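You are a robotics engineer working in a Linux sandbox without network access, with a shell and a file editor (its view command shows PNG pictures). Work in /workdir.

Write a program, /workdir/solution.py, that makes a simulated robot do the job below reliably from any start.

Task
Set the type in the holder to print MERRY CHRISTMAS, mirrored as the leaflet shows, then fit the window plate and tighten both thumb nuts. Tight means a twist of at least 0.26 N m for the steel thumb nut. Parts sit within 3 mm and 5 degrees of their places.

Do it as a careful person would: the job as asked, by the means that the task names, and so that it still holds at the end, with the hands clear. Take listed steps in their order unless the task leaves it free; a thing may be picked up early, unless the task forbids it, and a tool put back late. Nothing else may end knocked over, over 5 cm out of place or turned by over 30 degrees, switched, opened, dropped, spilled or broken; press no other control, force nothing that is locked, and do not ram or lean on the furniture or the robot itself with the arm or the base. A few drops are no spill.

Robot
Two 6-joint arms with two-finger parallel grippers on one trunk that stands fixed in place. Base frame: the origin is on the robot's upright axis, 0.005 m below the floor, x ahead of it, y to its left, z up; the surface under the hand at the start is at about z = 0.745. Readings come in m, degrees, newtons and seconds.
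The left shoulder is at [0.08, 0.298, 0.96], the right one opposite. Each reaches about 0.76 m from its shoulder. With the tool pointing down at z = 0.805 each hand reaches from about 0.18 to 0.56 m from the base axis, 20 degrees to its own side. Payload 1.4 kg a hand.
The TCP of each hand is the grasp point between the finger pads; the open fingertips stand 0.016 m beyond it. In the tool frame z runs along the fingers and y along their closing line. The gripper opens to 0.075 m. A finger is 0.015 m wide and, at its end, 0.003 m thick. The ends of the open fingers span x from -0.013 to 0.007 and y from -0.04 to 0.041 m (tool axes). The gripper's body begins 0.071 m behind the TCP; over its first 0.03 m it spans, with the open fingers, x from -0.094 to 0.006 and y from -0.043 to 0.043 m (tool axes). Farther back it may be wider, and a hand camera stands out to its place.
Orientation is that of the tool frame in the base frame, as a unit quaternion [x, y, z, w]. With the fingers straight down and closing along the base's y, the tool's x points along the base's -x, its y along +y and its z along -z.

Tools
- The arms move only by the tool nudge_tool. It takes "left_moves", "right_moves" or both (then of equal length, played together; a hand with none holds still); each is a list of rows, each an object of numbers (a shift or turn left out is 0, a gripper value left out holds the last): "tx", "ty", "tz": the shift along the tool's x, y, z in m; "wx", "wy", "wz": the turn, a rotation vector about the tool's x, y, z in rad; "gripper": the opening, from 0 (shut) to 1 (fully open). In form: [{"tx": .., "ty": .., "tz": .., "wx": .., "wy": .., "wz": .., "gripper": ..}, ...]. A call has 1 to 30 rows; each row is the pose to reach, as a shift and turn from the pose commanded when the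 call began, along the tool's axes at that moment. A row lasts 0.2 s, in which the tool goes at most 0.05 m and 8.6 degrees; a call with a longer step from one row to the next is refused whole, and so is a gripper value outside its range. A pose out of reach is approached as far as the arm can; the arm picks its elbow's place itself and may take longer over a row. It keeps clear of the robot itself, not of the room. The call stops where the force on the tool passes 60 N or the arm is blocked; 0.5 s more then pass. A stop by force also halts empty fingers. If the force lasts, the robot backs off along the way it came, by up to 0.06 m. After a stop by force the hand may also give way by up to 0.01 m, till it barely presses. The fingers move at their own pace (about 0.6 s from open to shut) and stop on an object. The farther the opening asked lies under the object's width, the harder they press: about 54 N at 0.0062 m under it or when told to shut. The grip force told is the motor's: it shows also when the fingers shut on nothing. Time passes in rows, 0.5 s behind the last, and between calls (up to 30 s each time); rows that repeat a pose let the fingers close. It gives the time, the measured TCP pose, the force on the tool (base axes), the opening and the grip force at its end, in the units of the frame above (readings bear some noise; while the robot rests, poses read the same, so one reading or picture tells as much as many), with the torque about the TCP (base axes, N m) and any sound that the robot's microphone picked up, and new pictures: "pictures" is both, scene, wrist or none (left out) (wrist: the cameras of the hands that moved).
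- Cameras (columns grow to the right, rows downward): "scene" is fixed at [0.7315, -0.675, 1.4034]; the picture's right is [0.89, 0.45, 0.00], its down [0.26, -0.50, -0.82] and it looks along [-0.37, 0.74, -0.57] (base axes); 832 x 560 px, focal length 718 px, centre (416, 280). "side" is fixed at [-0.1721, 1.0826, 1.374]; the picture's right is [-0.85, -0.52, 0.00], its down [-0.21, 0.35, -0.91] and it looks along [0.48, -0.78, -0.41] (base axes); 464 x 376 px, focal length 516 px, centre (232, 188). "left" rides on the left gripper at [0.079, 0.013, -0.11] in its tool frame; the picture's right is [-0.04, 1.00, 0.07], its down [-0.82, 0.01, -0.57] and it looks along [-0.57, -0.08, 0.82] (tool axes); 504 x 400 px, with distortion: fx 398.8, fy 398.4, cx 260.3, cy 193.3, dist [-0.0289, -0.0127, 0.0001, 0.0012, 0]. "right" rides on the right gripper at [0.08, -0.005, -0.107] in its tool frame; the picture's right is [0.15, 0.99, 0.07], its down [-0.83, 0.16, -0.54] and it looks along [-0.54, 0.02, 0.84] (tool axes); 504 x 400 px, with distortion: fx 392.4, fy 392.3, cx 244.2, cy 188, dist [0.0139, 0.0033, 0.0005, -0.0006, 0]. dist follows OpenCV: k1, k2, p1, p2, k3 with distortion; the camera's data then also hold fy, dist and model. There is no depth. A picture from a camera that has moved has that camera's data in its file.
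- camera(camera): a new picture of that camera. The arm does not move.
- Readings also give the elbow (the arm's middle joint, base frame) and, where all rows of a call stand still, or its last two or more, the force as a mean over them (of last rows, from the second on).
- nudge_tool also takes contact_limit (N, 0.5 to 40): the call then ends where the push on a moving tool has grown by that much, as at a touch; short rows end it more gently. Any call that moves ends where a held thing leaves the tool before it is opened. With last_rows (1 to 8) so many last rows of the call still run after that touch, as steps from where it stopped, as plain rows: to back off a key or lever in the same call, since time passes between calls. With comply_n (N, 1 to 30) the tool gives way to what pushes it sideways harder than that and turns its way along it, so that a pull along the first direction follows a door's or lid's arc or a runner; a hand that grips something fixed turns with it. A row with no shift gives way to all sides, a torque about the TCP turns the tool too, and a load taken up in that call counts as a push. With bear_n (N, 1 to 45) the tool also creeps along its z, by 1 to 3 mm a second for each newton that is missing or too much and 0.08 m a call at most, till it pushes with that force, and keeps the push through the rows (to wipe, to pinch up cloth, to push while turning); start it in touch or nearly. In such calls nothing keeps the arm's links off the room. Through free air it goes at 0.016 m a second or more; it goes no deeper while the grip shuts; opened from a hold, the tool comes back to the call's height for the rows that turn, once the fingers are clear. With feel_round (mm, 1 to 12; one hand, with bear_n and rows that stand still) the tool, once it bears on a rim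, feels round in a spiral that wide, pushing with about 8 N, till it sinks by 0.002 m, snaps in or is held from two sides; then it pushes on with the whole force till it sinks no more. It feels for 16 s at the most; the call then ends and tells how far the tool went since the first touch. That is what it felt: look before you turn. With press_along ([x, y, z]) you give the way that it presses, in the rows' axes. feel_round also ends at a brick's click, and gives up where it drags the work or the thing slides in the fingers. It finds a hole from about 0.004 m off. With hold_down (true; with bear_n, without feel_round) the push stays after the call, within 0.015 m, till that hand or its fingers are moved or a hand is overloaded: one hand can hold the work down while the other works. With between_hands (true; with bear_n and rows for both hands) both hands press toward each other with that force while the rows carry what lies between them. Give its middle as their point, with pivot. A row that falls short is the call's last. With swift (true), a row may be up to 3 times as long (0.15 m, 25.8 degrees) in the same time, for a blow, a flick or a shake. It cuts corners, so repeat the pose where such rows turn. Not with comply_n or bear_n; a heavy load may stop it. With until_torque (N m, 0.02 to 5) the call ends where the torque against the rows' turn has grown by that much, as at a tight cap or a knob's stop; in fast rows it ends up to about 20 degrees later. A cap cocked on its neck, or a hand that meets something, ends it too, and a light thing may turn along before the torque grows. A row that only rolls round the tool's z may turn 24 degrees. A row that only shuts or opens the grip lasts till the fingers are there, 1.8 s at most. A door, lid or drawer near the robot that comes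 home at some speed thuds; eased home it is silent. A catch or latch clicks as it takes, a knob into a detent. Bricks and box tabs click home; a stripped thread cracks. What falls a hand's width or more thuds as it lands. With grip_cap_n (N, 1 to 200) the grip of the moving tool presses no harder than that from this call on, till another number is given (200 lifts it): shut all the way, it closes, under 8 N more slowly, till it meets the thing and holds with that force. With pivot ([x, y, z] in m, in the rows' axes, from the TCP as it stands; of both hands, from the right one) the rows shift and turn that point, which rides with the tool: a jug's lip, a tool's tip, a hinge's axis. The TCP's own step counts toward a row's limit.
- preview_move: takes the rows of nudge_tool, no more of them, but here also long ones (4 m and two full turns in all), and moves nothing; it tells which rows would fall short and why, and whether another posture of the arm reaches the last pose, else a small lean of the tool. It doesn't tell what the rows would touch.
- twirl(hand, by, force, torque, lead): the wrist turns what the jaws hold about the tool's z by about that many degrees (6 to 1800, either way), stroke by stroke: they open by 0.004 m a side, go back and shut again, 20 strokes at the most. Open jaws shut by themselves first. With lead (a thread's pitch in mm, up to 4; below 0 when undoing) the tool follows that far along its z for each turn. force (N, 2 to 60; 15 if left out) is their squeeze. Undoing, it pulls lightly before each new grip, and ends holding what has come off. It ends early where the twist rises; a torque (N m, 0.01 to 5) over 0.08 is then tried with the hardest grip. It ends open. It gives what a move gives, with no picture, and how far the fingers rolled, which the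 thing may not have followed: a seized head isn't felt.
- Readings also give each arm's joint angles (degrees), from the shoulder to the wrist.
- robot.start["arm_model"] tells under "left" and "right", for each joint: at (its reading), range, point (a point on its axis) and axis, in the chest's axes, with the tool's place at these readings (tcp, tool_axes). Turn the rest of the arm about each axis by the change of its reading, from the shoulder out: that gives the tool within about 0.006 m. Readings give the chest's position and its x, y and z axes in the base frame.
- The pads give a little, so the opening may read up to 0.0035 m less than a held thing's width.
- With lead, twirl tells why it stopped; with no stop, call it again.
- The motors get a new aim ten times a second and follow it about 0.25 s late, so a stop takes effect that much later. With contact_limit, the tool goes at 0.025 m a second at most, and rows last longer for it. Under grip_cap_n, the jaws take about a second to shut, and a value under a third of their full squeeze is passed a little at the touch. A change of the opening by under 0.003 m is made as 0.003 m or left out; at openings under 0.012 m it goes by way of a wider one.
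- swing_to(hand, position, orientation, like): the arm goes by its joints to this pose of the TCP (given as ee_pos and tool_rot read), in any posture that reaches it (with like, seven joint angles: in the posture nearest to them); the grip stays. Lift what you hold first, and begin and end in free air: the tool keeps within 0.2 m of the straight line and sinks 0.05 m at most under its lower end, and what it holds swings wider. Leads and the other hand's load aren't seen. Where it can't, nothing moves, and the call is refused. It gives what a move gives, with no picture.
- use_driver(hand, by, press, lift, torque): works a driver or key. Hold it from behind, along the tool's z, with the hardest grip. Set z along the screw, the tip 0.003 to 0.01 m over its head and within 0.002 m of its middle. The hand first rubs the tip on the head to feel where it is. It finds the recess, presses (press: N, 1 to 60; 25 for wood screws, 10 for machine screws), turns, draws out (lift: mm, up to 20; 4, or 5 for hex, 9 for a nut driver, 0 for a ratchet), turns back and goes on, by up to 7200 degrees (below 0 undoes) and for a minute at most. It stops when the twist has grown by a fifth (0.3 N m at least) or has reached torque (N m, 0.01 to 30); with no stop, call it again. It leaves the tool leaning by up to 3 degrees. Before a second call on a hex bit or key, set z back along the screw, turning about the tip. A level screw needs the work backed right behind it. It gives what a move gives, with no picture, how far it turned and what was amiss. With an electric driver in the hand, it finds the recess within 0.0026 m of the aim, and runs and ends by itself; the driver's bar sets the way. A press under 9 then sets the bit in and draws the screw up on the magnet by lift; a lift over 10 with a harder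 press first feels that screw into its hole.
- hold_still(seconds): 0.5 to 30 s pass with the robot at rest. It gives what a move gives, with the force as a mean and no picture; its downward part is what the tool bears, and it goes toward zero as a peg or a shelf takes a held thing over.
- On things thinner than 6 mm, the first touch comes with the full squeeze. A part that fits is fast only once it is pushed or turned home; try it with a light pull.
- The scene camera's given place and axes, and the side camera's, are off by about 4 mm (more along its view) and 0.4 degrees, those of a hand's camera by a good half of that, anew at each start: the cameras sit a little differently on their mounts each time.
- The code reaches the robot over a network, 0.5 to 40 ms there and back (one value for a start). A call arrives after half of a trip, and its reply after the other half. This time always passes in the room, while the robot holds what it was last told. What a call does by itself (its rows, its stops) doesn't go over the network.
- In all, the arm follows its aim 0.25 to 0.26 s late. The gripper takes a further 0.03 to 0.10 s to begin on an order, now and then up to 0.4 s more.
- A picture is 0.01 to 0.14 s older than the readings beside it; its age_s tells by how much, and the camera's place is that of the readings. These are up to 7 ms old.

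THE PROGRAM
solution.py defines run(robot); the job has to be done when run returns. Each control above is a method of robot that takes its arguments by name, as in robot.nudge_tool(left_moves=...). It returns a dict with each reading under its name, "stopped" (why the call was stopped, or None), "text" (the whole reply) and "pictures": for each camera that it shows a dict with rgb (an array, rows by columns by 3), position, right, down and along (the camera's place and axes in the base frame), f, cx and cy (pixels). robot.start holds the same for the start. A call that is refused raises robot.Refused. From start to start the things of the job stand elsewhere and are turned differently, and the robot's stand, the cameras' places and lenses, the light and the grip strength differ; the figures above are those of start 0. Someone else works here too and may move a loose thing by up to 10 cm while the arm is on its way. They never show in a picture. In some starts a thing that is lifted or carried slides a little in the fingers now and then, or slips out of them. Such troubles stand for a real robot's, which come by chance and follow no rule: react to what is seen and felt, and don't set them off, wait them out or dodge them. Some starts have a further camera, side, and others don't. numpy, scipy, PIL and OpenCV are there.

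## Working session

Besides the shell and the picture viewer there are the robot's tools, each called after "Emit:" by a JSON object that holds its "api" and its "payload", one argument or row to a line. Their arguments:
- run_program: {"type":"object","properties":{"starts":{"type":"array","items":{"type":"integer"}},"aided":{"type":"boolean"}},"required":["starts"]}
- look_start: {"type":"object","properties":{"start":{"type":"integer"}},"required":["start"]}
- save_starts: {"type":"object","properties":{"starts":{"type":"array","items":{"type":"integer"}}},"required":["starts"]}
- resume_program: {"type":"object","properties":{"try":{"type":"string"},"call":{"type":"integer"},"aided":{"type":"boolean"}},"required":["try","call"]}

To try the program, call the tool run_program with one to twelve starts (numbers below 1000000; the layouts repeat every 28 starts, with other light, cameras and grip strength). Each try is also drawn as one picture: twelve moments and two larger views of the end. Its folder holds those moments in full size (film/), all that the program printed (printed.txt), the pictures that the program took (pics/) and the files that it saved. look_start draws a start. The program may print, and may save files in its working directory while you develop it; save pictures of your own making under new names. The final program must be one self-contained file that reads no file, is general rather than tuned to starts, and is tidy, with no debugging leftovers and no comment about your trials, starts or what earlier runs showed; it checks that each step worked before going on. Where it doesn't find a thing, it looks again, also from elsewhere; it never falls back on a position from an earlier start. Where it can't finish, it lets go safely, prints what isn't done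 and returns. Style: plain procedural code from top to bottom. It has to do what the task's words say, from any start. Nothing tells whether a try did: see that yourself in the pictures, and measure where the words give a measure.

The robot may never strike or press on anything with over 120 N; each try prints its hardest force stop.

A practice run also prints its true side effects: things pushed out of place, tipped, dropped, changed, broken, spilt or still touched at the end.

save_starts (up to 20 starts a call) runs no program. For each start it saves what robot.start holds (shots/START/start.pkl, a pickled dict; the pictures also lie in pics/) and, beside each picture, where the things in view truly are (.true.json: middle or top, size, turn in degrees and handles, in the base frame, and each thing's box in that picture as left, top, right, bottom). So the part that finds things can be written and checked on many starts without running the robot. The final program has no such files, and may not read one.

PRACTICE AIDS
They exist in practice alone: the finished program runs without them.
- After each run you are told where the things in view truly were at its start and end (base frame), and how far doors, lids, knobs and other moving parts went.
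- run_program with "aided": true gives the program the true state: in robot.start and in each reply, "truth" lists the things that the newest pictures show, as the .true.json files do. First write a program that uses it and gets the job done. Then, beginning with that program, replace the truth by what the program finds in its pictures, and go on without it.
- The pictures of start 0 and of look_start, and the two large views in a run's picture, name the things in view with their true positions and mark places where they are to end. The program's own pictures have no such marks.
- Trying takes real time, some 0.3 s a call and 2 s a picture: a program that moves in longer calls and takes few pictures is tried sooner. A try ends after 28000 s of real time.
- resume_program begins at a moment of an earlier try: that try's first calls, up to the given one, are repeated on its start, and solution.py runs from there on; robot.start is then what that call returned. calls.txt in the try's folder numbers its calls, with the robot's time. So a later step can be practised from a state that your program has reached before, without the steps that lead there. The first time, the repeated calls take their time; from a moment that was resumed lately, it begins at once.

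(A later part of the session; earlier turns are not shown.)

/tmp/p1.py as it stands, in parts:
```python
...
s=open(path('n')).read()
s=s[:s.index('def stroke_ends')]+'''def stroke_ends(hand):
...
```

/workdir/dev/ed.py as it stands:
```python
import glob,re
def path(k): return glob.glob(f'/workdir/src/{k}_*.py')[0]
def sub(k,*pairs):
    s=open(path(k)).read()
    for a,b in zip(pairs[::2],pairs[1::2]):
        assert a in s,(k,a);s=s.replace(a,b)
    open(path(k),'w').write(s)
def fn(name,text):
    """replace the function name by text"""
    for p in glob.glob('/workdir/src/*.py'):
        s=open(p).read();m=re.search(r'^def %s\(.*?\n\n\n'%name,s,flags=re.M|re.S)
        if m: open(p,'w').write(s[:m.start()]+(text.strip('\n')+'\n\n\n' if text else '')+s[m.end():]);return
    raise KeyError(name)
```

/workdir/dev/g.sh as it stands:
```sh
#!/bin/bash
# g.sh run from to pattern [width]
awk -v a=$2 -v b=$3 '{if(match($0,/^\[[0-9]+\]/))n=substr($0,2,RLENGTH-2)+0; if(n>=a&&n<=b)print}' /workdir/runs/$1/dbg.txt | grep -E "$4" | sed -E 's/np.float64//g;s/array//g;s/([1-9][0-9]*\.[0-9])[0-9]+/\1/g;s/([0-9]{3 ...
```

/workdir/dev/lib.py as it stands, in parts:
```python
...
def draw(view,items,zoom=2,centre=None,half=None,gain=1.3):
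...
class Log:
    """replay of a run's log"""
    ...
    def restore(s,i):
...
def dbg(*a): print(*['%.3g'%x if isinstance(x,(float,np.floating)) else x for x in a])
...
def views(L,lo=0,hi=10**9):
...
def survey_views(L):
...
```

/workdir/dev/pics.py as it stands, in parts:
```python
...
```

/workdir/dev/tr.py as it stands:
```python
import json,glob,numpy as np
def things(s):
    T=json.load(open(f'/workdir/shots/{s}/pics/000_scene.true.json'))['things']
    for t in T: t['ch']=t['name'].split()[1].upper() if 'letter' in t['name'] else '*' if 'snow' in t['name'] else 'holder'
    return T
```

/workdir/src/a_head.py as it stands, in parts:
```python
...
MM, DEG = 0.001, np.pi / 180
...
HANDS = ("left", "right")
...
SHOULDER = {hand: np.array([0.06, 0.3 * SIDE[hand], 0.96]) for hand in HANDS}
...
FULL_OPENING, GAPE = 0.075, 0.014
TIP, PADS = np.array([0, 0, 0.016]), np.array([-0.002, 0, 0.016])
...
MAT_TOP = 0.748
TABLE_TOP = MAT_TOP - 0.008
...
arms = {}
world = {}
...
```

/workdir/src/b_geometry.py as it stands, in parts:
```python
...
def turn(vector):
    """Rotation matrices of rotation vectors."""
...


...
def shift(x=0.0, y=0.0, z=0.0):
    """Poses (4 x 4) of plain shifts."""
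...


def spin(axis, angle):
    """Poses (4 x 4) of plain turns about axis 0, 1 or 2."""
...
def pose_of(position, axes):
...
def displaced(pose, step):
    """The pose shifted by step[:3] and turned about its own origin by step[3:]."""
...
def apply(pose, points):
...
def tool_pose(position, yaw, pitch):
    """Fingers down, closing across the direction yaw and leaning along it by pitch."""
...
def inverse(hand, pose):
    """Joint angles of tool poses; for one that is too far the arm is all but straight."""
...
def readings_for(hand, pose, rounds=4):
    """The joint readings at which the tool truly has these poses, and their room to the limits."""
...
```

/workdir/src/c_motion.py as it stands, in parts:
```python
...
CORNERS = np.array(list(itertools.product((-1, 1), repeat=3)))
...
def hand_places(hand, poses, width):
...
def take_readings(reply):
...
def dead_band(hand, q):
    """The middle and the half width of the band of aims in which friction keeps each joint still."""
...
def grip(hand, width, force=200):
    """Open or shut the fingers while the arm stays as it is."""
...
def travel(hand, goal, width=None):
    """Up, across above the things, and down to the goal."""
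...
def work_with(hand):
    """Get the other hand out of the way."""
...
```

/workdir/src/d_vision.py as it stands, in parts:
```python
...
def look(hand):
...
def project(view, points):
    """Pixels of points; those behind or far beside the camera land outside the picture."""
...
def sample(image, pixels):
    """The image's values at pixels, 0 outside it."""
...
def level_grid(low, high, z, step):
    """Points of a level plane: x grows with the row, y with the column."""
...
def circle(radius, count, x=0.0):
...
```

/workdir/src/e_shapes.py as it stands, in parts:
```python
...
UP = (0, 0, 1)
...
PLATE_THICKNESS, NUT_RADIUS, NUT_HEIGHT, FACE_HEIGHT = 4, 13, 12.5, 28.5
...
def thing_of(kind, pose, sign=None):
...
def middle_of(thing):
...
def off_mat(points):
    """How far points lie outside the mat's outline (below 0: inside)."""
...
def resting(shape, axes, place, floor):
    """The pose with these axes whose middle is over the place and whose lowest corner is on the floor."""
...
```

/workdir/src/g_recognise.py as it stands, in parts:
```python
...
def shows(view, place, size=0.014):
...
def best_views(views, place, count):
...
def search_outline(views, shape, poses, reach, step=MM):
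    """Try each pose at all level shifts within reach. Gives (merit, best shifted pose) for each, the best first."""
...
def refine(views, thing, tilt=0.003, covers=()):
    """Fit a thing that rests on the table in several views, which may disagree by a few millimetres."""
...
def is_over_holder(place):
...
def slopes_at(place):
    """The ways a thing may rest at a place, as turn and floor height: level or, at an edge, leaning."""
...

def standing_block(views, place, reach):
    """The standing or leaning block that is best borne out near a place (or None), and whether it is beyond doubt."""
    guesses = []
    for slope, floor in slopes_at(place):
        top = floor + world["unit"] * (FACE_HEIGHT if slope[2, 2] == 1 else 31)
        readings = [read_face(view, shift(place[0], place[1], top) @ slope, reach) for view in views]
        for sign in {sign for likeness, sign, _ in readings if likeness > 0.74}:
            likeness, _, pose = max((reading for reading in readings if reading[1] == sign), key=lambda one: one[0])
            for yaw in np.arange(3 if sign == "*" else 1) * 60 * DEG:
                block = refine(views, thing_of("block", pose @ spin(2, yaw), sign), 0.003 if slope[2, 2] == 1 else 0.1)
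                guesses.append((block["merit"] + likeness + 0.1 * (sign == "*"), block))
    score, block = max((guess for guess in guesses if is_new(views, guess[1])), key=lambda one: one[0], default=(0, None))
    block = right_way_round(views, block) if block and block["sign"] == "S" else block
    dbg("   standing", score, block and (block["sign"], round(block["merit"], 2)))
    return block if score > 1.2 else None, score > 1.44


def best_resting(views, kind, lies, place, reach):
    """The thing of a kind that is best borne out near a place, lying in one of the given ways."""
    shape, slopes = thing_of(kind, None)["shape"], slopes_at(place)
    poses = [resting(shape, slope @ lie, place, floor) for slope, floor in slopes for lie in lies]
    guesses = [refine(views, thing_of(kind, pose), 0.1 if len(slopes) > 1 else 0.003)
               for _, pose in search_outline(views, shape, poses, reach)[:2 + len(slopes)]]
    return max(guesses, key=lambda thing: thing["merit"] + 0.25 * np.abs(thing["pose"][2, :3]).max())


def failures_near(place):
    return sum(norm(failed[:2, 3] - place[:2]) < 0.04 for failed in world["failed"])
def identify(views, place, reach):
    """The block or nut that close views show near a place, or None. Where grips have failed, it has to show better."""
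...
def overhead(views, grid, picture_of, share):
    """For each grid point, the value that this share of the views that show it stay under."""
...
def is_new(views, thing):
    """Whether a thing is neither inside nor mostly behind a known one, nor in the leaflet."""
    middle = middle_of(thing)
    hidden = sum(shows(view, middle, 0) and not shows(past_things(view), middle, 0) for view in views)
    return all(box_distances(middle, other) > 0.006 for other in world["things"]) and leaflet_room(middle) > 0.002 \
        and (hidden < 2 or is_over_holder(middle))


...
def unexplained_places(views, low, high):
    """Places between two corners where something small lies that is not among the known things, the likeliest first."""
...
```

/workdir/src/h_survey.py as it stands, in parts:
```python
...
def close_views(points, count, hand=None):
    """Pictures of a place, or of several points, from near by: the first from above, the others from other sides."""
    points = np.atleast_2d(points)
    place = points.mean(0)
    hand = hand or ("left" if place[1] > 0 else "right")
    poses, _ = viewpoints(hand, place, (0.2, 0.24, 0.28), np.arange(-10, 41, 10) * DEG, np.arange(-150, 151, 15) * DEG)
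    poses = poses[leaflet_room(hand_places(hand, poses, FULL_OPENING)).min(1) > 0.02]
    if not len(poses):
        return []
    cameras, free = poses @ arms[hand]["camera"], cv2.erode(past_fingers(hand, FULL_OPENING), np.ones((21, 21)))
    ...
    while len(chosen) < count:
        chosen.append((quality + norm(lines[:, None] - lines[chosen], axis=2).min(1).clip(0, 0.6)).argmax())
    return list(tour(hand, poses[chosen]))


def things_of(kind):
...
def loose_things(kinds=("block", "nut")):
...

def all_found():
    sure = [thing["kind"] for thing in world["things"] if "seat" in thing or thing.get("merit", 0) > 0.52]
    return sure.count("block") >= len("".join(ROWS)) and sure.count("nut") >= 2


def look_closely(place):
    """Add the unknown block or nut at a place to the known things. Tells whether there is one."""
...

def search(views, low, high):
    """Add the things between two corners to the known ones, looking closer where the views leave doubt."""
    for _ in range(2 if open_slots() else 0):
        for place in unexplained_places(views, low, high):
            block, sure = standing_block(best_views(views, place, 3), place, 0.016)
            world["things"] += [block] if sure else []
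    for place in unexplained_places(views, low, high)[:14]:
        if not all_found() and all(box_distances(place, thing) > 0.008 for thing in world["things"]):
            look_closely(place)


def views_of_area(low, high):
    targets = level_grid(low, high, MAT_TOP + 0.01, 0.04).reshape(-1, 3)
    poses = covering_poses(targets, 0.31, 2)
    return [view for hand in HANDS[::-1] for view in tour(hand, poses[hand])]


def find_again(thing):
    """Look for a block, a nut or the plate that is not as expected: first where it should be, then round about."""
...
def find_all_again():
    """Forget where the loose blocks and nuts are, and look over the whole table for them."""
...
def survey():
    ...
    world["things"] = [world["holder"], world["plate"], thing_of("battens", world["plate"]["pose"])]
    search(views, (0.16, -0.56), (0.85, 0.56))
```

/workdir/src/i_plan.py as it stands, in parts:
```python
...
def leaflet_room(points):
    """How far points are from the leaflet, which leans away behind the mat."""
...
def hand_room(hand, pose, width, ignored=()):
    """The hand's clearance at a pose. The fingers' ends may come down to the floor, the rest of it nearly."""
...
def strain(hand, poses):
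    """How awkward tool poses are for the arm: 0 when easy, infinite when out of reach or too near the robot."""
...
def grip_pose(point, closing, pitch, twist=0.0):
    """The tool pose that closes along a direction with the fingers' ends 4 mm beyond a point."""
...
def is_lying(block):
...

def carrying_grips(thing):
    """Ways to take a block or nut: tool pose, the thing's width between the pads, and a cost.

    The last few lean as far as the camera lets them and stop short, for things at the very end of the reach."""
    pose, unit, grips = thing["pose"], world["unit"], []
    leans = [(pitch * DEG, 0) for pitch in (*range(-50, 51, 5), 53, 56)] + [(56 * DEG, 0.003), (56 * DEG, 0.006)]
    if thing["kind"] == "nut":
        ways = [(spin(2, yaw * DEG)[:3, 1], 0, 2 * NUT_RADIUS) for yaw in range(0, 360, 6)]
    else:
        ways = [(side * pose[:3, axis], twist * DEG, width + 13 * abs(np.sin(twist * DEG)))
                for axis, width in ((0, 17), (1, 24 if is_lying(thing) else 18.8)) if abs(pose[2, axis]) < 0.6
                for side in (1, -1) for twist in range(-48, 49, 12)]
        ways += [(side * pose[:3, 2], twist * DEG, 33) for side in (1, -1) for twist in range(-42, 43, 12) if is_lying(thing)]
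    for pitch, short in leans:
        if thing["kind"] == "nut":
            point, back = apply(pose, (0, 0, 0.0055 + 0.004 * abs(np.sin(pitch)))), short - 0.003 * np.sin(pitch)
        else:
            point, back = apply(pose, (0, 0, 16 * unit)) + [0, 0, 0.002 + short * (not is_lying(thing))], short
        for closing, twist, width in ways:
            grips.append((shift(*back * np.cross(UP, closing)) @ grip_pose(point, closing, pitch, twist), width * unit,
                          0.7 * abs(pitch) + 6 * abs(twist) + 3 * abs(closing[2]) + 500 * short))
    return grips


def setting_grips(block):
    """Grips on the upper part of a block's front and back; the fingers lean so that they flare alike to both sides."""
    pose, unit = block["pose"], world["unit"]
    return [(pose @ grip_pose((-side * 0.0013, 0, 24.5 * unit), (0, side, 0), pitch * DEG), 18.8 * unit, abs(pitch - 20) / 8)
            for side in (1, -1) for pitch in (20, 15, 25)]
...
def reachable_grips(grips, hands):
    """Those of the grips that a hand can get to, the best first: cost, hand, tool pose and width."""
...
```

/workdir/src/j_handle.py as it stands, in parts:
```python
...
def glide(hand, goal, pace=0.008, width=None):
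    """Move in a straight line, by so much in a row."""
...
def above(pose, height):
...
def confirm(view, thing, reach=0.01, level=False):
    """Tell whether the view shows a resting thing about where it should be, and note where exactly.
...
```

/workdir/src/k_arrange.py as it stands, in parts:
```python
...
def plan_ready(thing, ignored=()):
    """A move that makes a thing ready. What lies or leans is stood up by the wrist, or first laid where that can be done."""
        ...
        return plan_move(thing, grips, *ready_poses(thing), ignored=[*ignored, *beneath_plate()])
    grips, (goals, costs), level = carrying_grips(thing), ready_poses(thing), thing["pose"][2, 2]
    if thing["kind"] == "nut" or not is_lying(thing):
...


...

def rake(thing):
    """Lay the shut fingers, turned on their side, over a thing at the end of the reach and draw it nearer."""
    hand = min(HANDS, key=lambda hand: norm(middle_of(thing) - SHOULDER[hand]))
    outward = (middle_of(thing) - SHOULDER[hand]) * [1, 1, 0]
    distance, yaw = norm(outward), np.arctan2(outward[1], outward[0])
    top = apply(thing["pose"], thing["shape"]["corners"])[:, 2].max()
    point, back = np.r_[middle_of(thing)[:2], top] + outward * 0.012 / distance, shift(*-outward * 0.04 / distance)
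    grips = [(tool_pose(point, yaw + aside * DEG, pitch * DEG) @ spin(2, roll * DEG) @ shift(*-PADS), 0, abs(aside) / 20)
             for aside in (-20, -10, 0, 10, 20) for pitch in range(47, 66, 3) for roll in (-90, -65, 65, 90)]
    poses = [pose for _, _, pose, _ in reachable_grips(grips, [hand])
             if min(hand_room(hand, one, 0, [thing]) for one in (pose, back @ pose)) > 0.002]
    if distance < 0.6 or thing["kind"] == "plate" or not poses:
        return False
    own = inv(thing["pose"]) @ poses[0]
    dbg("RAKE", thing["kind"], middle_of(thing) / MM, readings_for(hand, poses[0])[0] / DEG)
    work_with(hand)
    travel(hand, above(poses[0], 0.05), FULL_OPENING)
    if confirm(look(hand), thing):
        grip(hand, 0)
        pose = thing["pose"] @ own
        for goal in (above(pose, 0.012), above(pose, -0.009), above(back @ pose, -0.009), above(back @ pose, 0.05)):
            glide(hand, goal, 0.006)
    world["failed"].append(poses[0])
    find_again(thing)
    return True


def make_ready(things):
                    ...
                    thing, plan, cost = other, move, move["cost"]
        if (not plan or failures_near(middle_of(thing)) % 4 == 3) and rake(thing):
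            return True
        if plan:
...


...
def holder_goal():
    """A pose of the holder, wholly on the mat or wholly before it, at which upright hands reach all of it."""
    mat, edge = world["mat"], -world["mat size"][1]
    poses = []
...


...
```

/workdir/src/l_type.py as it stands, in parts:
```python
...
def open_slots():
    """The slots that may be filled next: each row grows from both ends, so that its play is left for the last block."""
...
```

View /tmp/d.png

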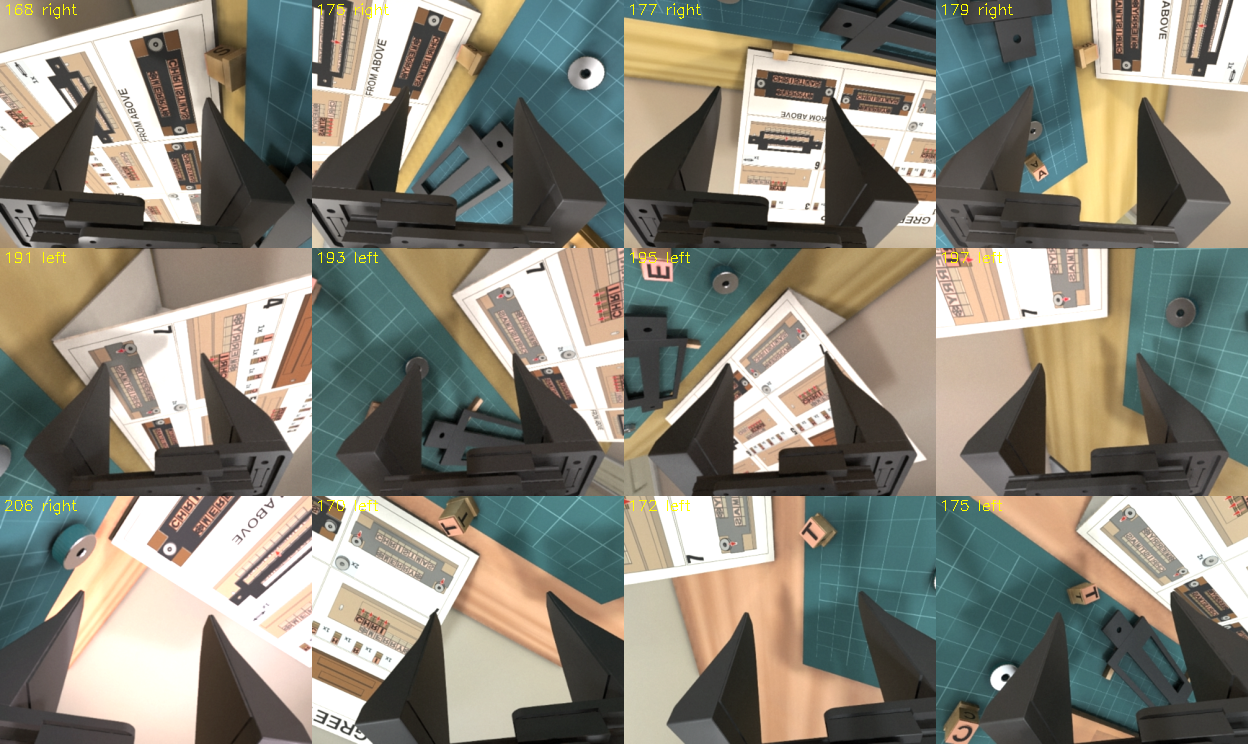

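```bash
cd /workdir/dev; cat > k8.py <<'E'
from lib import *
o=[]
for run in sorted(glob.glob('/workdir/runs/03[01]_*')):
    L=Log(os.path.basename(run));L.restore(min(L.state))
    far=[(t['kind'][0],round(float(t['merit']),2),int(leaflet_room(middle_of(t))/MM),int(apply(inv(world['mat']),middle_of(t))[0]/MM)) for t in loose_things() if apply(inv(world['mat']),middle_of(t))[1]>world['mat size'][1]]
    print(run[-10:].replace('_start',' '),(np.array(world['leaflet'])/MM).round(),(world['mat size']/MM).round(),round(world['unit']/MM,2),*far)
for z in (0.757,0.750):
  for tilt in (0,10,15,20,25,30,35,40):
    best=(0,0)
    for pitch in range(50,75):
      for sg in (1,-1):
       for dy in (-10,0,10):
        cl=spin(2,dy*DEG)[:3,:3]@np.array([0,np.cos(tilt*DEG),sg*np.sin(tilt*DEG)])
        P=shift(np.arange(0.69,0.77,0.002))@grip_pose(np.array([0.06,-0.3,z]),cl,pitch*DEG)
        pts=hand_places('right',P[0],0.04);up=pts[norm(pts-apply(P[0],TIP),axis=1)>0.06]
        if up[:,2].min()>MAT_TOP+0.001: best=max(best,(688+2*int(np.isfinite(strain('right',P)).sum()),pitch,sg))
    print(tilt,best,end='; ')
  print()
E
python k8.py
```

```text
030 0 [-174.  228.  172.] [346. 150.] 0.96 ('b', 0.63, 37, -211)
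30 10 [-168.  262.  192.] [341. 160.] 1.05
30 12 [-214.  194.  187.] [326. 151.] 0.98 ('n', 0.48, 20, -188)
30 14 [-236.  230.  185.] [327. 159.] 1.06 ('b', 0.57, 15, 95)
30 18 [-210.  238.  190.] [343. 152.] 0.98
030 2 [-84. 314. 182.] [332. 156.] 1.06 ('b', 0.58, 44, -128)
30 20 [-204.  202.  193.] [332. 157.] 0.96
30 24 [-142.  242.  185.] [335. 153.] 1.05
30 25 [-204.  200.  192.] [335. 150.] 0.97 ('b', 0.65, 32, 117)
30 27 [-230.  204.  187.] [336. 157.] 1.05 ('n', 0.73, 28, -197) ('b', 0.59, 34, 238)
030 5 [-238.  222.  183.] [349. 155.] 1.03
030 6 [-228.  220.  196.] [337. 158.] 1.01 ('n', 0.75, 32, -204)
31 18 [-192.  206.  190.] [342. 152.] 0.98 ('n', 0.46, 15, -183)
031 2 [-82. 312. 174.] [331. 156.] 1.06 ('b', 0.56, 46, -128)
31 20 [-204.  204.  193.] [332. 157.] 0.96
31 27 [-228.  204.  188.] [335. 158.] 1.05 ('n', 0.8, 28, -197) ('b', 0.6, 33, 237)
31 29 [-182.  220.  191.] [341. 159.] 0.99 ('n', 0.52, 18, 195)
31 31 [-194.  206.  195.] [343. 159.] 0.99 ('b', 0.54, 19, 154)
31 32 [-266.  152.  191.] [347. 149.] 1.01 ('b', 0.59, 20, 172)
31 35 [-226.  180.  177.] [326. 149.] 0.96
31 36 [-204.  222.  196.] [327. 152.] 0.96 ('b', 0.4, 10, -193)
31 37 [-174.  236.  187.] [333. 149.] 1.07
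31 46 [-200.  208.  192.] [343. 152.] 0.99 ('n', 0.7, 25, 177)
31 48 [-204.  204.  190.] [332. 160.] 0.96
0 (718, 56, 1); 10 (720, 56, -1); 15 (722, 56, -1); 20 (724, 56, -1); 25 (730, 57, -1); 30 (730, 57, -1); 35 (732, 57, -1); 40 (732, 57, -1); 
0 (708, 53, 1); 10 (714, 54, -1); 15 (716, 54, -1); 20 (718, 54, -1); 25 (720, 54, -1); 30 (722, 54, -1); 35 (718, 52, -1); 40 (0, 0); 
```

```bash
cd /workdir/dev; bash g.sh 031_start46 0 9999 'inspected|busy' 130 | head -9; bash g.sh 031_start29 0 9999 'inspected.*nut' 130 | head -4; a=$(grep -E "inspected.*nut" ../runs/031_start46/dbg.txt | grep -E "\[ ?8[0-9][0-9]" | head -1 | sed -E 's/^\[([0-9]+)\].*/\1/'); b=$(grep -E "inspected.*nut" ../runs/031_start29/dbg.txt | sed -n 3p | sed -E 's/^\[([0-9]+)\].*/\1/');  python pics.py 031_start46 /tmp/a.png 3 0.7 $((a-7))-$a; python pics.py 031_start29 /tmp/b.png 3 0.7 $((b-7))-$b; python -c "
import cv2,numpy as np
ims=[cv2.imread('/tmp/%s.png'%n) for n in 'ab'];cv2.imwrite('/tmp/d.png',np.vstack([i[:280] for i in ims]))"
```

```text
[111] busy [0.61 0.54 0.52 0.52 0.5 0.5 0.48 0.48 0.46 0.46 0.44 0.43 0.39 0.38 0.36 0.34 0.29 0.14 0.12 0.1 0.1]
[111] busy [0.61 0.54 0.31 0.29 0.14 0.12 0.1 0.1]
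[111] busy [0.61 0.54 0.31 0.29 0.14 0.12 0.1 0.1]
[118] inspected [756 -212 760] ('block', 'A', (0.70), ([739, -221, 761]), (0.35))
[126] inspected [424 60. 760] ('block', '*', (0.55), ([424, 58.0, 754]), (0.26))
[132] inspected [620 188 760] ('nut', None, (0.81), ([619, 187 , 754]), (0.04))
[138] inspected [428 208 760] ('block', None, (0.64), ([418, 200, 748]), (89.8))
[146] inspected [820 -196 760] ('nut', None, (0.69), ([822, -168, 754]), (47.9))
[186] inspected [300 60. 760] ('block', None, (0.60), ([318, 72.9, 748]), (89.8))
[119] inspected [692 -292 760] ('nut', None, (0.79), ([691, -289, 754]), (0.04))
[126] inspected [636 152 760] ('nut', None, (0.82), ([635, 149, 754]), (0.04))
[141] inspected [804 -244 760] ('nut', None, (0.51), ([811, -223 , 750]), (47.9))
```

View /tmp/d.png

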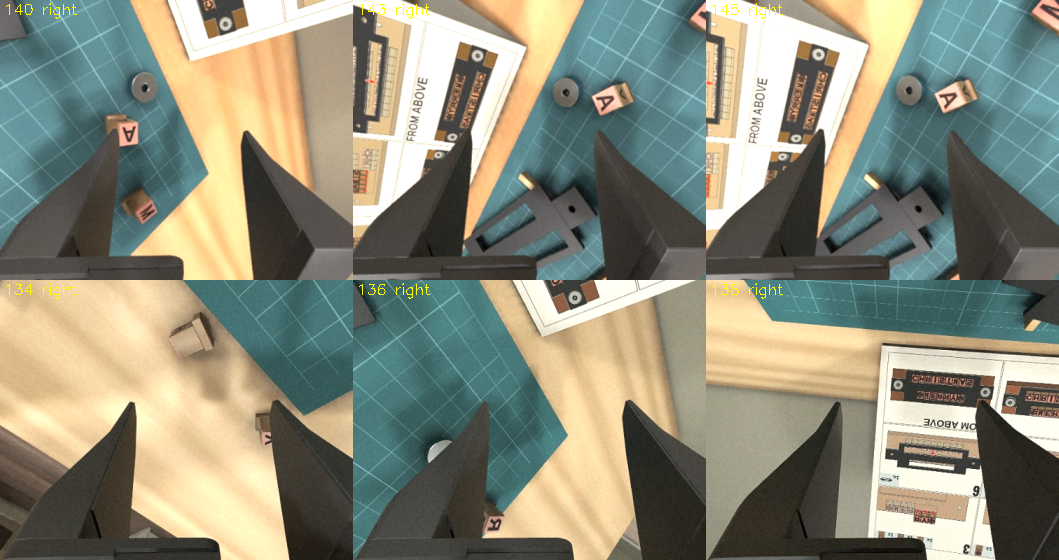

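```bash
cd /workdir/dev; cat > k9.py <<'E'
from lib import *
ims=[]
for run,a,b in (('031_start46',139,144),('031_start31',174,178)):
    L=Log(run);L.restore(min(L.state));t=max(loose_things(),key=lambda t:middle_of(t)[0])
    for v in views(L,a,b):
        im=draw(v,[(t['shape'],t['pose'])],1,gain=1.1);l,r,f=world['leaflet']
        for P,c in (([(l,f,-0.008),(r,f,-0.008),(r,f+0.0375,0.0847)],(0,0,255)),([(l,world['mat size'][1],0),(r,world['mat size'][1],0)],(255,0,0))):
            P=np.vstack([np.linspace(p,q,60) for p,q in zip(P,P[1:])])
            for p in project(v,apply(world['mat'],P)):
                if np.all(np.abs(p)<600): cv2.circle(im,tuple(p.round().astype(int).tolist()),1,c,-1)
        ims.append(im[:260])
S=[]
for s in (46,31,29,2,36):
    L=Log('031_start%d'%s);V=survey_views(L)
    strip = level_grid((-0.4, 0.0), (0.4, 0.07), TABLE_TOP - MAT_TOP, 0.001) + [0, world["mat size"][1], 0]
    im=np.dstack([np.nan_to_num(overhead(V, apply(world["mat"], strip), lambda view: view["rgb"][..., c], 0.5)).T for c in (2,1,0)]).astype(np.uint8).copy();im[int((world['leaflet'][2]-world['mat size'][1])/MM),::4]=(0,0,255);S.append(np.pad(im,((0,2),(0,1008-im.shape[1]),(0,0))))
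cv2.imwrite('/tmp/d.png',np.vstack([np.hstack(ims[:2]),np.hstack(ims[2:4])]+S))
E
python k9.py
```

```text
(no output)
```

View /tmp/d.png

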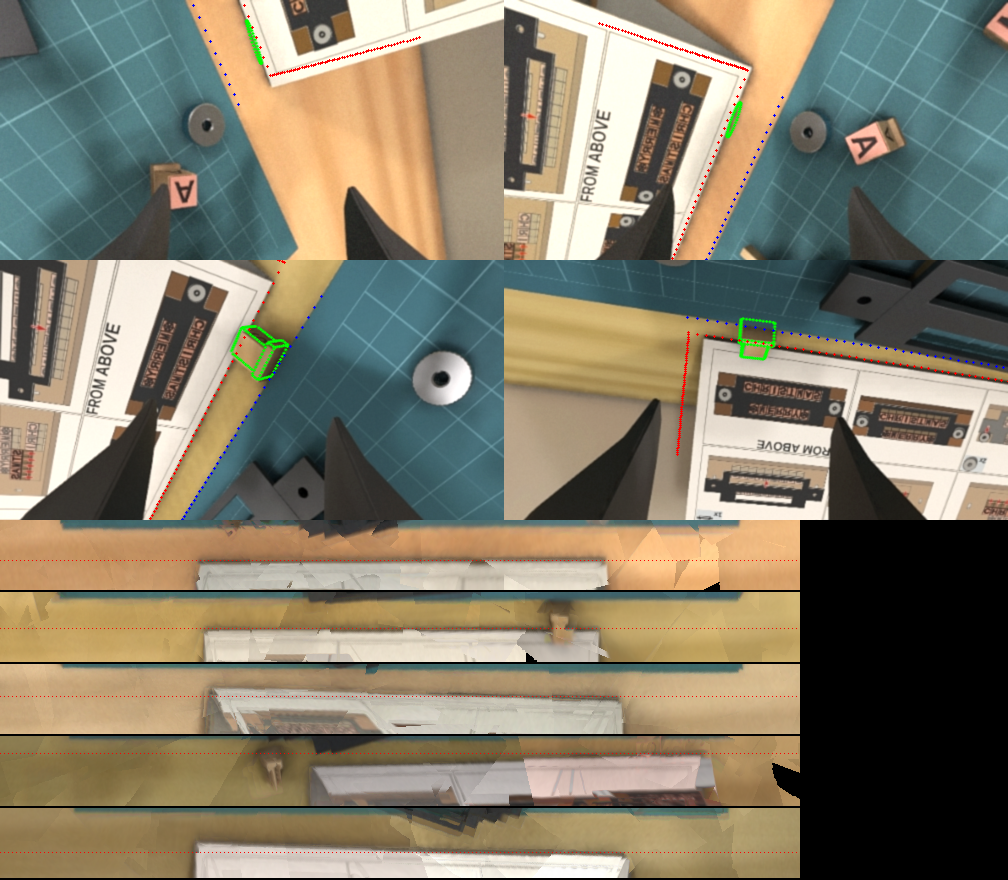

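```bash
cd /workdir/dev; cat > e12.py <<'E'
from ed import *
fn('best_resting','''
def best_resting(views, kind, lies, place, reach):
    """The thing of a kind that is best borne out near a place, lying in one of the given ways."""
    shape = thing_of(kind, None)["shape"]
    slopes = [(slope, floor) for slope, floor in slopes_at(place) if kind == "block" or slope[2, 2] > 0.9]
    poses = [resting(shape, slope @ lie, place, floor) for slope, floor in slopes for lie in lies]
    guesses = [refine(views, thing_of(kind, pose), 0.1 if len(slopes) > 1 else 0.003)
               for _, pose in search_outline(views, shape, poses, reach)[:2 + len(slopes)]]
    return max(guesses, key=lambda thing: thing["merit"] - oddness(thing))
''')
sub('g','''def standing_block(''','''def oddness(thing):
    """How unlikely a thing's pose is, for leaning, for being sunk in the mat or for hanging beside it."""
    lean, beyond = 1 - np.abs(thing["pose"][2, :3]).max(), off_mat(middle_of(thing))
    on_mat = apply(thing["pose"], thing["shape"]["corners"])[:, 2].min() > MAT_TOP - 0.004
    return 0.25 * lean + 12 * np.clip(beyond if on_mat else 0.009 * (lean < 0.02) - beyond, 0, 0.008)


def standing_block(''','''block["merit"] + likeness + 0.1 * (sign == "*"), block))''','''block["merit"] + likeness + 0.1 * (sign == "*") - oddness(block) / 2, block))''',
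'''    """Whether a thing is neither inside nor mostly behind a known one, nor in the leaflet."""''','''    """Whether a thing is neither inside nor mostly behind a known one, nor in the leaflet, nor a nut on its edge."""''',
'''        and (hidden < 2 or is_over_holder(middle))''','''        and (hidden < 2 or is_over_holder(middle)) and (thing["kind"] != "nut" or thing["pose"][2, 2] > 0.85)''')
fn('search','''
def search(views, low, high):
    """Add the things between two corners to the known ones, looking closer where the views leave doubt."""
    for _ in range(2 if open_slots() else 0):
        for place in unexplained_places(views, low, high):
            block, sure = standing_block(best_views(views, place, 3), place, 0.016)
            world["things"] += [block] if sure else []
    places, tried = unexplained_places(views, low, high), []
    while len(tried) < 14 and not all_found():
        places = [place for place in places if all(norm(place - other) > 0.016 for other in tried)]
        if not places:
            break
        tried.append(places[0])
        if look_closely(places[0]):
            places = unexplained_places(views, low, high)
''')
sub('h','''        chosen.append((quality + norm(lines[:, None] - lines[chosen], axis=2).min(1).clip(0, 0.6)).argmax())
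''','''        apart = norm(lines[:, None] - lines[chosen], axis=2).min(1)
        chosen.append((quality + apart.clip(0, 0.6) + 3 * apart.clip(0, 0.2)).argmax())
''','''    search(views, (0.16, -0.56), (0.85, 0.56))
''','''    search(views, (0.16, -0.56), (0.85, 0.56))
    if not all_found(0):
        find_all_again()
''','''def all_found():
    sure = [thing["kind"] for thing in world["things"] if "seat" in thing or thing.get("merit", 0) > 0.52]''','''def all_found(least=0.52):
    sure = [thing["kind"] for thing in world["things"] if "seat" in thing or thing.get("merit", 0) > least]''')
fn('carrying_grips','''
def carrying_grips(thing):
    """Ways to take a block or nut: tool pose, the thing's width between the pads, and a cost.

    At the very end of the reach the fingers lean as far as the camera lets them, stop short, or close on a slant."""
    pose, unit, grips = thing["pose"], world["unit"], []
    leans = [(pitch * DEG, 0, 0) for pitch in range(-50, 51, 5)]
    if distance_out(thing) > 0.65:
        leans += itertools.product(np.array([52, 54, 56, 57]) * DEG, (0, 0.003, 0.006), np.array([0, -25, 25]) * DEG)
    if thing["kind"] == "nut":
        ways = [(spin(2, yaw * DEG)[:3, 1], 0, 2 * NUT_RADIUS) for yaw in range(0, 360, 6)]
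    else:
        ways = [(side * pose[:3, axis], twist * DEG, width + 13 * abs(np.sin(twist * DEG)))
                for axis, width in ((0, 17), (1, 24 if is_lying(thing) else 18.8)) if abs(pose[2, axis]) < 0.6
                for side in (1, -1) for twist in range(-48, 49, 12)]
        ways += [(side * pose[:3, 2], twist * DEG, 33) for side in (1, -1) for twist in range(-42, 43, 12) if is_lying(thing)]
    for pitch, short, slant in leans:
        if thing["kind"] == "nut":
            point, back = apply(pose, (0, 0, 0.0055 + 0.004 * abs(np.sin(pitch)))), short - 0.003 * np.sin(pitch)
        else:
            point, back = apply(pose, (0, 0, 16 * unit)) + [0, 0, 0.002 + short * (not is_lying(thing))], short
        for closing, twist, width in ways:
            ahead = np.cross(closing, UP)
            grips.append((shift(*-back * ahead) @ grip_pose(point, turn(ahead * slant) @ closing, pitch, twist),
                          (width + 5 * abs(slant)) * unit,
                          0.7 * abs(pitch) + 6 * abs(twist) + 3 * abs(closing[2]) + 500 * short + 4.5 * abs(slant)))
    return grips
''')
sub('i','''def carrying_grips(''','''def distance_out(thing):
    """How far a thing is from the upright through the nearer shoulder."""
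    return min(norm((middle_of(thing) - SHOULDER[hand])[:2]) for hand in HANDS)


def carrying_grips(''')
fn('rake','''
def rake(thing):
    """Lay the shut fingers, turned on their side, over a thing at the end of the reach and draw it nearer."""
    hand = min(HANDS, key=lambda hand: norm(middle_of(thing) - SHOULDER[hand]))
    outward = (middle_of(thing) - SHOULDER[hand]) * [1, 1, 0] / distance_out(thing)
    yaw, top = np.arctan2(outward[1], outward[0]), apply(thing["pose"], thing["shape"]["corners"])[:, 2].max()
    point, back = np.r_[middle_of(thing)[:2], top] + 0.015 * outward, shift(*-0.03 * outward)
    grips = [(tool_pose(point, yaw + aside * DEG, pitch * DEG) @ spin(2, roll * DEG) @ shift(*-TIP), 0,
              abs(aside) / 20 + pitch / 4)
             for aside in (-20, -10, 0, 10, 20) for pitch in range(41, 66, 3) for roll in (-105, -90, -65, 65, 90, 105)]
    pose = next((pose for _, _, pose, _ in reachable_grips(grips, [hand])
                 if min(hand_room(hand, one, 0, [thing]) for one in (pose, back @ pose)) > 0.002), None)
    if pose is None:
        return False
    own = inv(thing["pose"]) @ pose
    dbg("RAKE", thing["kind"], middle_of(thing) / MM, readings_for(hand, pose)[0] / DEG)
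    world["failed"].append(pose)
    work_with(hand)
    travel(hand, above(pose, 0.05), FULL_OPENING)
    if confirm(look(hand), thing):
        grip(hand, 0)
        pose = thing["pose"] @ own
        for goal in (above(pose, 0.012), above(pose, -0.02), above(back @ pose, -0.02), above(back @ pose, 0.05)):
            glide(hand, goal, 0.006)
    find_again(thing)
    return True
''')
sub('k','''        if (not plan or failures_near(middle_of(thing)) % 4 == 3) and rake(thing):
''','''        stuck = not plan or failures_near(middle_of(thing)) % 4 == 3
        if stuck and thing["kind"] != "plate" and distance_out(thing) > 0.6 and rake(thing):
''')
E
python e12.py; cat > k5.py <<'E'
from lib import *
for s in (18,20,48,31,2):
    L=Log('031_start%d'%s);L.restore(min(L.state))
    for n in [t for t in loose_things() if distance_out(t)>0.695 and (t['kind']=='block' or t['pose'][2,2]>0.9)]:
        t0=time.time();p=plan_ready(n,[t for t in loose_things() if t is not n]);g=p and n['pose']@p['grip']
        print(s,n['kind'],round(distance_out(n),3),middle_of(n)[2].round(3),oddness(n).round(2),p and (round(p['cost'],1),np.arccos(-g[2,2])//DEG,np.arcsin(g[2,1])//DEG),round(time.time()-t0,1))
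for s,a,b,pl in ((46,139,146,(0.82,-0.196,0.76)),(20,234,241,(0.751,0.074,0.76)),(20,247,254,(0.755,0.072,0.76)),(31,200,207,(0.747,-0.118,0.76)),(36,193,198,(0.778,0.144,0.76))):
    L=Log('031_start%d'%s);L.restore(min(L.state));world['things']=[t for t in world['things'] if norm(middle_of(t)-pl)>0.04];V=list(views(L,a,b));t=identify(V,np.array(pl),0.028);print(s,t and (t['kind'],t['sign'],t['merit'].round(2),middle_of(t)/MM))
E
python k5.py
```

```text
18 nut 0.723 0.754 0.0 (np.float64(6.6), np.float64(57.0), np.float64(0.0)) 0.7
20 block 0.702 0.761 0.0 (np.float64(3.3), np.float64(56.0), np.float64(-26.0)) 0.4
20 nut 0.735 0.748 0.1 None 0.5
48 block 0.705 0.761 0.0 (np.float64(3.3), np.float64(56.0), np.float64(-26.0)) 0.3
48 nut 0.73 0.755 0.0 None 0.6
31 block 0.71 0.748 0.0 (np.float64(8.6), np.float64(54.0), np.float64(24.0)) 0.4
2 block 0.711 0.763 0.0 (np.float64(3.6), np.float64(57.0), np.float64(0.0)) 0.4
   nut 0.291
   standing 1.08 ('I', np.float64(0.19))
   lying [0.55 0.4  0.35]
46 ('block', None, np.float64(0.55), array([ 840.67, -168.92,  758.64]))
   nut 0.754
   standing 1.12 ('I', np.float64(0.28))
20 ('nut', None, np.float64(0.75), array([747.05,  72.34, 753.36]))
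   nut 0.746
   standing 0.936 ('I', np.float64(0.18))
20 ('nut', None, np.float64(0.75), array([742.83,  73.89, 754.26]))
   nut 0.341
   standing 1.04 ('I', np.float64(0.3))
   lying [0.43 0.49 0.37]
31 ('block', None, np.float64(0.49), array([ 746.29, -123.99,  748.1 ]))
   nut 0.334
   standing 0.952 ('I', np.float64(0.16))
   lying [0.42 0.42 0.42]
36 ('block', None, np.float64(0.42), array([777.77, 144.96, 756.28]))
```

```bash
cd /workdir/dev; bash g.sh 031_start18 323 331 . 150; bash g.sh 031_start18 357 363 . 150; bash g.sh 031_start48 0 999 'RAKE|TAKE nut|inspected.*nut' 100 | tail -13 | paste - -; python pics.py 031_start18 /tmp/d.png 2 1 330 362; cat > k10.py <<'E'
from lib import *
def paleness(views,t):
    pts=middle_of(t)+np.vstack([CORNERS*0.005,CORNERS*0.0025])
    c=np.array([sample(v['rgb'],project(v,pts)) for v in views if shows(v,middle_of(t),0.004)]).reshape(-1,3)
    return np.percentile(c[:,2]/(c[:,0]+1),[50,70]).round(2)
o=[]
for s in (46,31,29,20,32,27,2):
    L=Log('031_start%d'%s);V=survey_views(L)
    o=np.array([paleness(best_views(V,middle_of(t),3),t) for t in things_of('block')]);print(s,o.max(0),np.median(o,0),end='; ')
import lib;lib.dbg=lambda*a:0
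for s,a,b,pl in ((46,139,146,(0.82,-0.196,0.76)),(31,200,207,(0.747,-0.118,0.76)),(36,193,198,(0.778,0.144,0.76))):
    L=Log('031_start%d'%s);L.restore(min(L.state));world['things']=[t for t in world['things'] if norm(middle_of(t)-pl)>0.04];V=list(views(L,a,b));t=identify(V,np.array(pl),0.028);print(s,paleness(V,t))
E
python k10.py
```

```text
[324] steer [-8.5 -0.27 -18.1 -0.55 2.1 0.19]
[325] steer [0.76 0.03 2.4 -0.13 -0.62 -0.31]
[326] steer [-2.9 -0.45 -4.8 -0.43 0.83 -0.12]
[326] steer [-2.9 -0.45 -4.8 -0.43 0.83 -0.12]
[327] steer [0.4 -0.07 -4.1 -0.32 0.22 -0.12]
[328] steer [-6.6 -0.98 -15.0 -0.59 1.9 -0.11]
[329] steer [-7.3 -0.8 -18.7 -0.41 1.6 -0.21]
[330] before closing [8.8 91.2 -73.6 -76.1 -1.9 0.6] ((0.52), ([-1.1, 3.6, -3.0]))
[331] gripped 0 25.6
[358] steer [-1.0 -0.78 -4.5 -0.08 0.6 0.]
[359] steer [-7.2 -1.2 -16.4 -0.24 1.9 0.09]
[360] steer [-6.4 -0.94 -13.3 -0.08 1.1 0.05]
[360] steer [-6.4 -0.94 -13.3 -0.08 1.1 0.05]
[361] steer [-1.5 -0.25 -0.86 0.12 -0.11 0.05]
[362] before closing [8.4 91.0 -70.7 -77.0 -2.1 0.8] ((0.60), ([0.04, -0.52, -1.7]))
[363] gripped 24.6 25.6
[166] RAKE nut [752 70.6 754] [-11.4 90.9 -62.3 -94.2 -16.6 57.3]	[180] inspected [752 70.0 760] ('nut', None, (0.71), ([753, 67.8, 754]), (0.30))
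[180] RAKE nut [753 67.8 754] [-16.5 85.7 -57.2 -87.3 -20.1 -76.9]	[193] inspected [756 69.1 760] ('nut', None, (0.73), ([750, 70.2, 754]), (0.56))
[193] RAKE nut [750 70.2 754] [-16.2 85.7 -58.2 -81.7 4.8 94.5]	[206] inspected [751 68.8 760] ('nut', None, (0.70), ([758, 67.7, 748]), (1.9))
[235] RAKE nut [758 67.7 748] [-21.5 88.4 -55.5 -99.4 1.5 -63.9]	[248] inspected [756 64.7 760] ('nut', None, (0.73), ([751, 70.9 , 748]), (2.3))
[248] RAKE nut [751 70.9 748] [-13.5 84.9 -44.0 -107 -5.6 87.6]	[261] inspected [751 73.3 760] ('nut', None, (0.74), ([743, 74.9, 748]), (2.2))
[261] RAKE nut [743 74.9 748] [-21.9 81.5 -39.9 -105 1.8 -88.5]	[274] inspected [742 73.3 760] ('nut', None, (0.78), ([723, 82.1, 754]), (0.07))
[274] TAKE nut None [723 82.1 754] left 1.3 to [440 320 740] lean 53	
46 [0.64 0.65] [0.56 0.61]; 31 [0.59 0.6 ] [0.52 0.55]; 29 [0.72 0.75] [0.66 0.69]; 20 [0.77 0.78] [0.64 0.69]; 32 [0.61 0.63] [0.56 0.59]; 27 [0.59 0.6 ] [0.52 0.56]; 2 [0.68 0.71] [0.62 0.66]; 46 [0.88 0.88]
31 [0.55 0.56]
36 [0.9  0.91]
```

View /tmp/d.png

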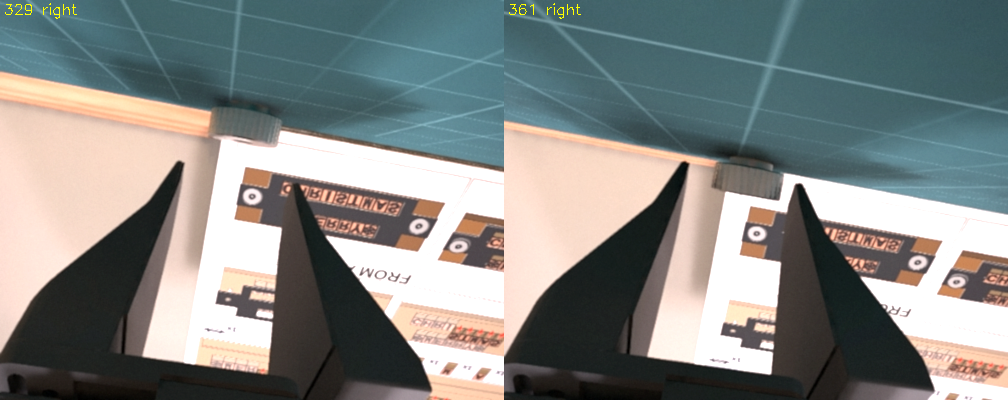

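```bash
cd /workdir/dev; cat > k11.py <<'E'
from lib import *
L=Log('031_start18');L.restore(min(L.state));h='right';cmd=None
for i,(n,k,r) in enumerate(L.calls):
    if isinstance(r,str): continue
    if n=='swing_to' and k['hand']==h: cmd=pose_of(k['position'],Rotation.from_quat(k['orientation']).as_matrix())
    if n=='nudge_tool' and h+'_moves' in k:
        P=[cmd@displaced(np.eye(4),np.array([row[c] for c in ("tx","ty","tz","wx","wy","wz")])) for row in k[h+'_moves']];cmd=P[-1];take_readings(r)
        if 322<=i<=329 or 356<=i<=361 or 193<=i<=197:
            A=np.array([inverse(h,p) for p in P])/DEG
            print(i,len(P),'aim q3 min/max/last',A[:,2].min().round(1),A[:,2].max().round(1),A[-1,1:4].round(1),'got',(arms[h]['q']/DEG)[1:4].round(1),'q2 range',A[-4:,1].min().round(1),A[-4:,1].max().round(1))
print(np.array(dead_band(h,arms[h]['q']*0+np.array([0,90,-70,-77,0,0])*DEG))/DEG)
m=L.start['arm_model']['right'];print(m if len(str(m))<1500 else str(m)[:1500])
E
python k11.py
```

```text
193 7 aim q3 min/max/last -62.2 -59.2 [ 84.5 -61.  -74.8] got [ 84.7 -61.2 -74.6] q2 range 84.5 86.8
194 3 aim q3 min/max/last -61.4 -61.4 [ 84.7 -61.4 -74.6] got [ 84.8 -61.1 -74.6] q2 range 84.7 87.0
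195 3 aim q3 min/max/last -61.2 -61.2 [ 84.5 -61.2 -74.2] got [ 84.9 -61.1 -74.5] q2 range 84.5 84.5
197 3 aim q3 min/max/last -61.2 -61.2 [ 84.5 -61.2 -74.2] got [ 84.8 -60.9 -74.7] q2 range 84.5 84.5
322 5 aim q3 min/max/last -69.4 -67.4 [ 87.2 -68.6 -75.9] got [ 87.9 -69.3 -75.7] q2 range 87.2 89.5
323 7 aim q3 min/max/last -72.4 -70.6 [ 91.  -71.2 -77.3] got [ 91.2 -73.2 -77.2] q2 range 91.0 93.4
324 6 aim q3 min/max/last -73.3 -73.3 [ 91.9 -73.3 -75.7] got [ 92.6 -73.4 -75.6] q2 range 91.9 94.2
325 3 aim q3 min/max/last -73.5 -73.5 [ 92.1 -73.5 -76.1] got [ 91.2 -71.1 -78. ] q2 range 92.1 92.1
326 3 aim q3 min/max/last -71.2 -71.2 [ 90.8 -71.2 -76.6] got [ 89.9 -68.4 -78.6] q2 range 90.8 90.8
327 3 aim q3 min/max/last -68.5 -68.5 [ 90.1 -68.5 -79.3] got [ 90.5 -71.  -78.4] q2 range 90.1 92.4
328 5 aim q3 min/max/last -71.1 -71.1 [ 91.  -71.1 -77.3] got [ 91.2 -73.7 -76.2] q2 range 91.0 93.3
356 5 aim q3 min/max/last -65.7 -64.5 [ 85.7 -65.7 -77.2] got [ 85.4 -63.9 -78.1] q2 range 85.7 88.0
357 6 aim q3 min/max/last -69.0 -65.3 [ 89.3 -67.7 -78.9] got [ 88.8 -66.2 -80. ] q2 range 89.3 91.7
358 3 aim q3 min/max/last -66.3 -66.3 [ 88.8 -66.3 -80.1] got [ 89.1 -68.6 -79.2] q2 range 88.8 91.2
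359 5 aim q3 min/max/last -68.8 -68.8 [ 89.7 -68.8 -78.1] got [ 90.4 -71.3 -77.1] q2 range 89.7 92.1
360 5 aim q3 min/max/last -71.5 -71.5 [ 90.7 -71.5 -76.1] got [ 91.  -70.7 -77. ] q2 range 90.7 93.0
[[ 0.   -0.41 -0.16  0.    0.    0.  ]
 [ 0.6   2.26  1.17  0.87  0.93  0.9 ]]
{'at': [32.87, 18.4, 0.0, 81.35, 80.19, 90.06, 32.0], 'range': [[-148.0, 173.0], [-88.0, 118.0], [0.0, 0.0], [2.0, 175.0], [-88.0, 88.0], [2.0, 178.0], [-118.0, 118.0]], 'point': [[0.06, -0.3, -0.0409], [0.0768, -0.2891, 0.0], [0.0768, -0.2891, 0.0], [0.1468, -0.2439, 0.2505], [0.3581, -0.1073, 0.2681], [0.3913, -0.0859, 0.1942], [0.3582, -0.1073, 0.1588]], 'axis': [[0.0, 0.0, 1.0], [-0.5428, 0.8399, 0.0], [0.0, 0.0, 0.0], [-0.5428, 0.8399, 0.0], [-0.5428, 0.8399, 0.0], [-0.8399, -0.5428, -0.001], [0.0014, -0.0003, -1.0]], 'slides': [False, False, False, False, False, False, False], 'tcp': [0.3144, -0.108, 0.0278], 'tool_axes': [[-0.9999, -0.0153, -0.0014], [-0.0152, 0.9999, -0.0003], [0.0014, -0.0003, -1.0]]}
```

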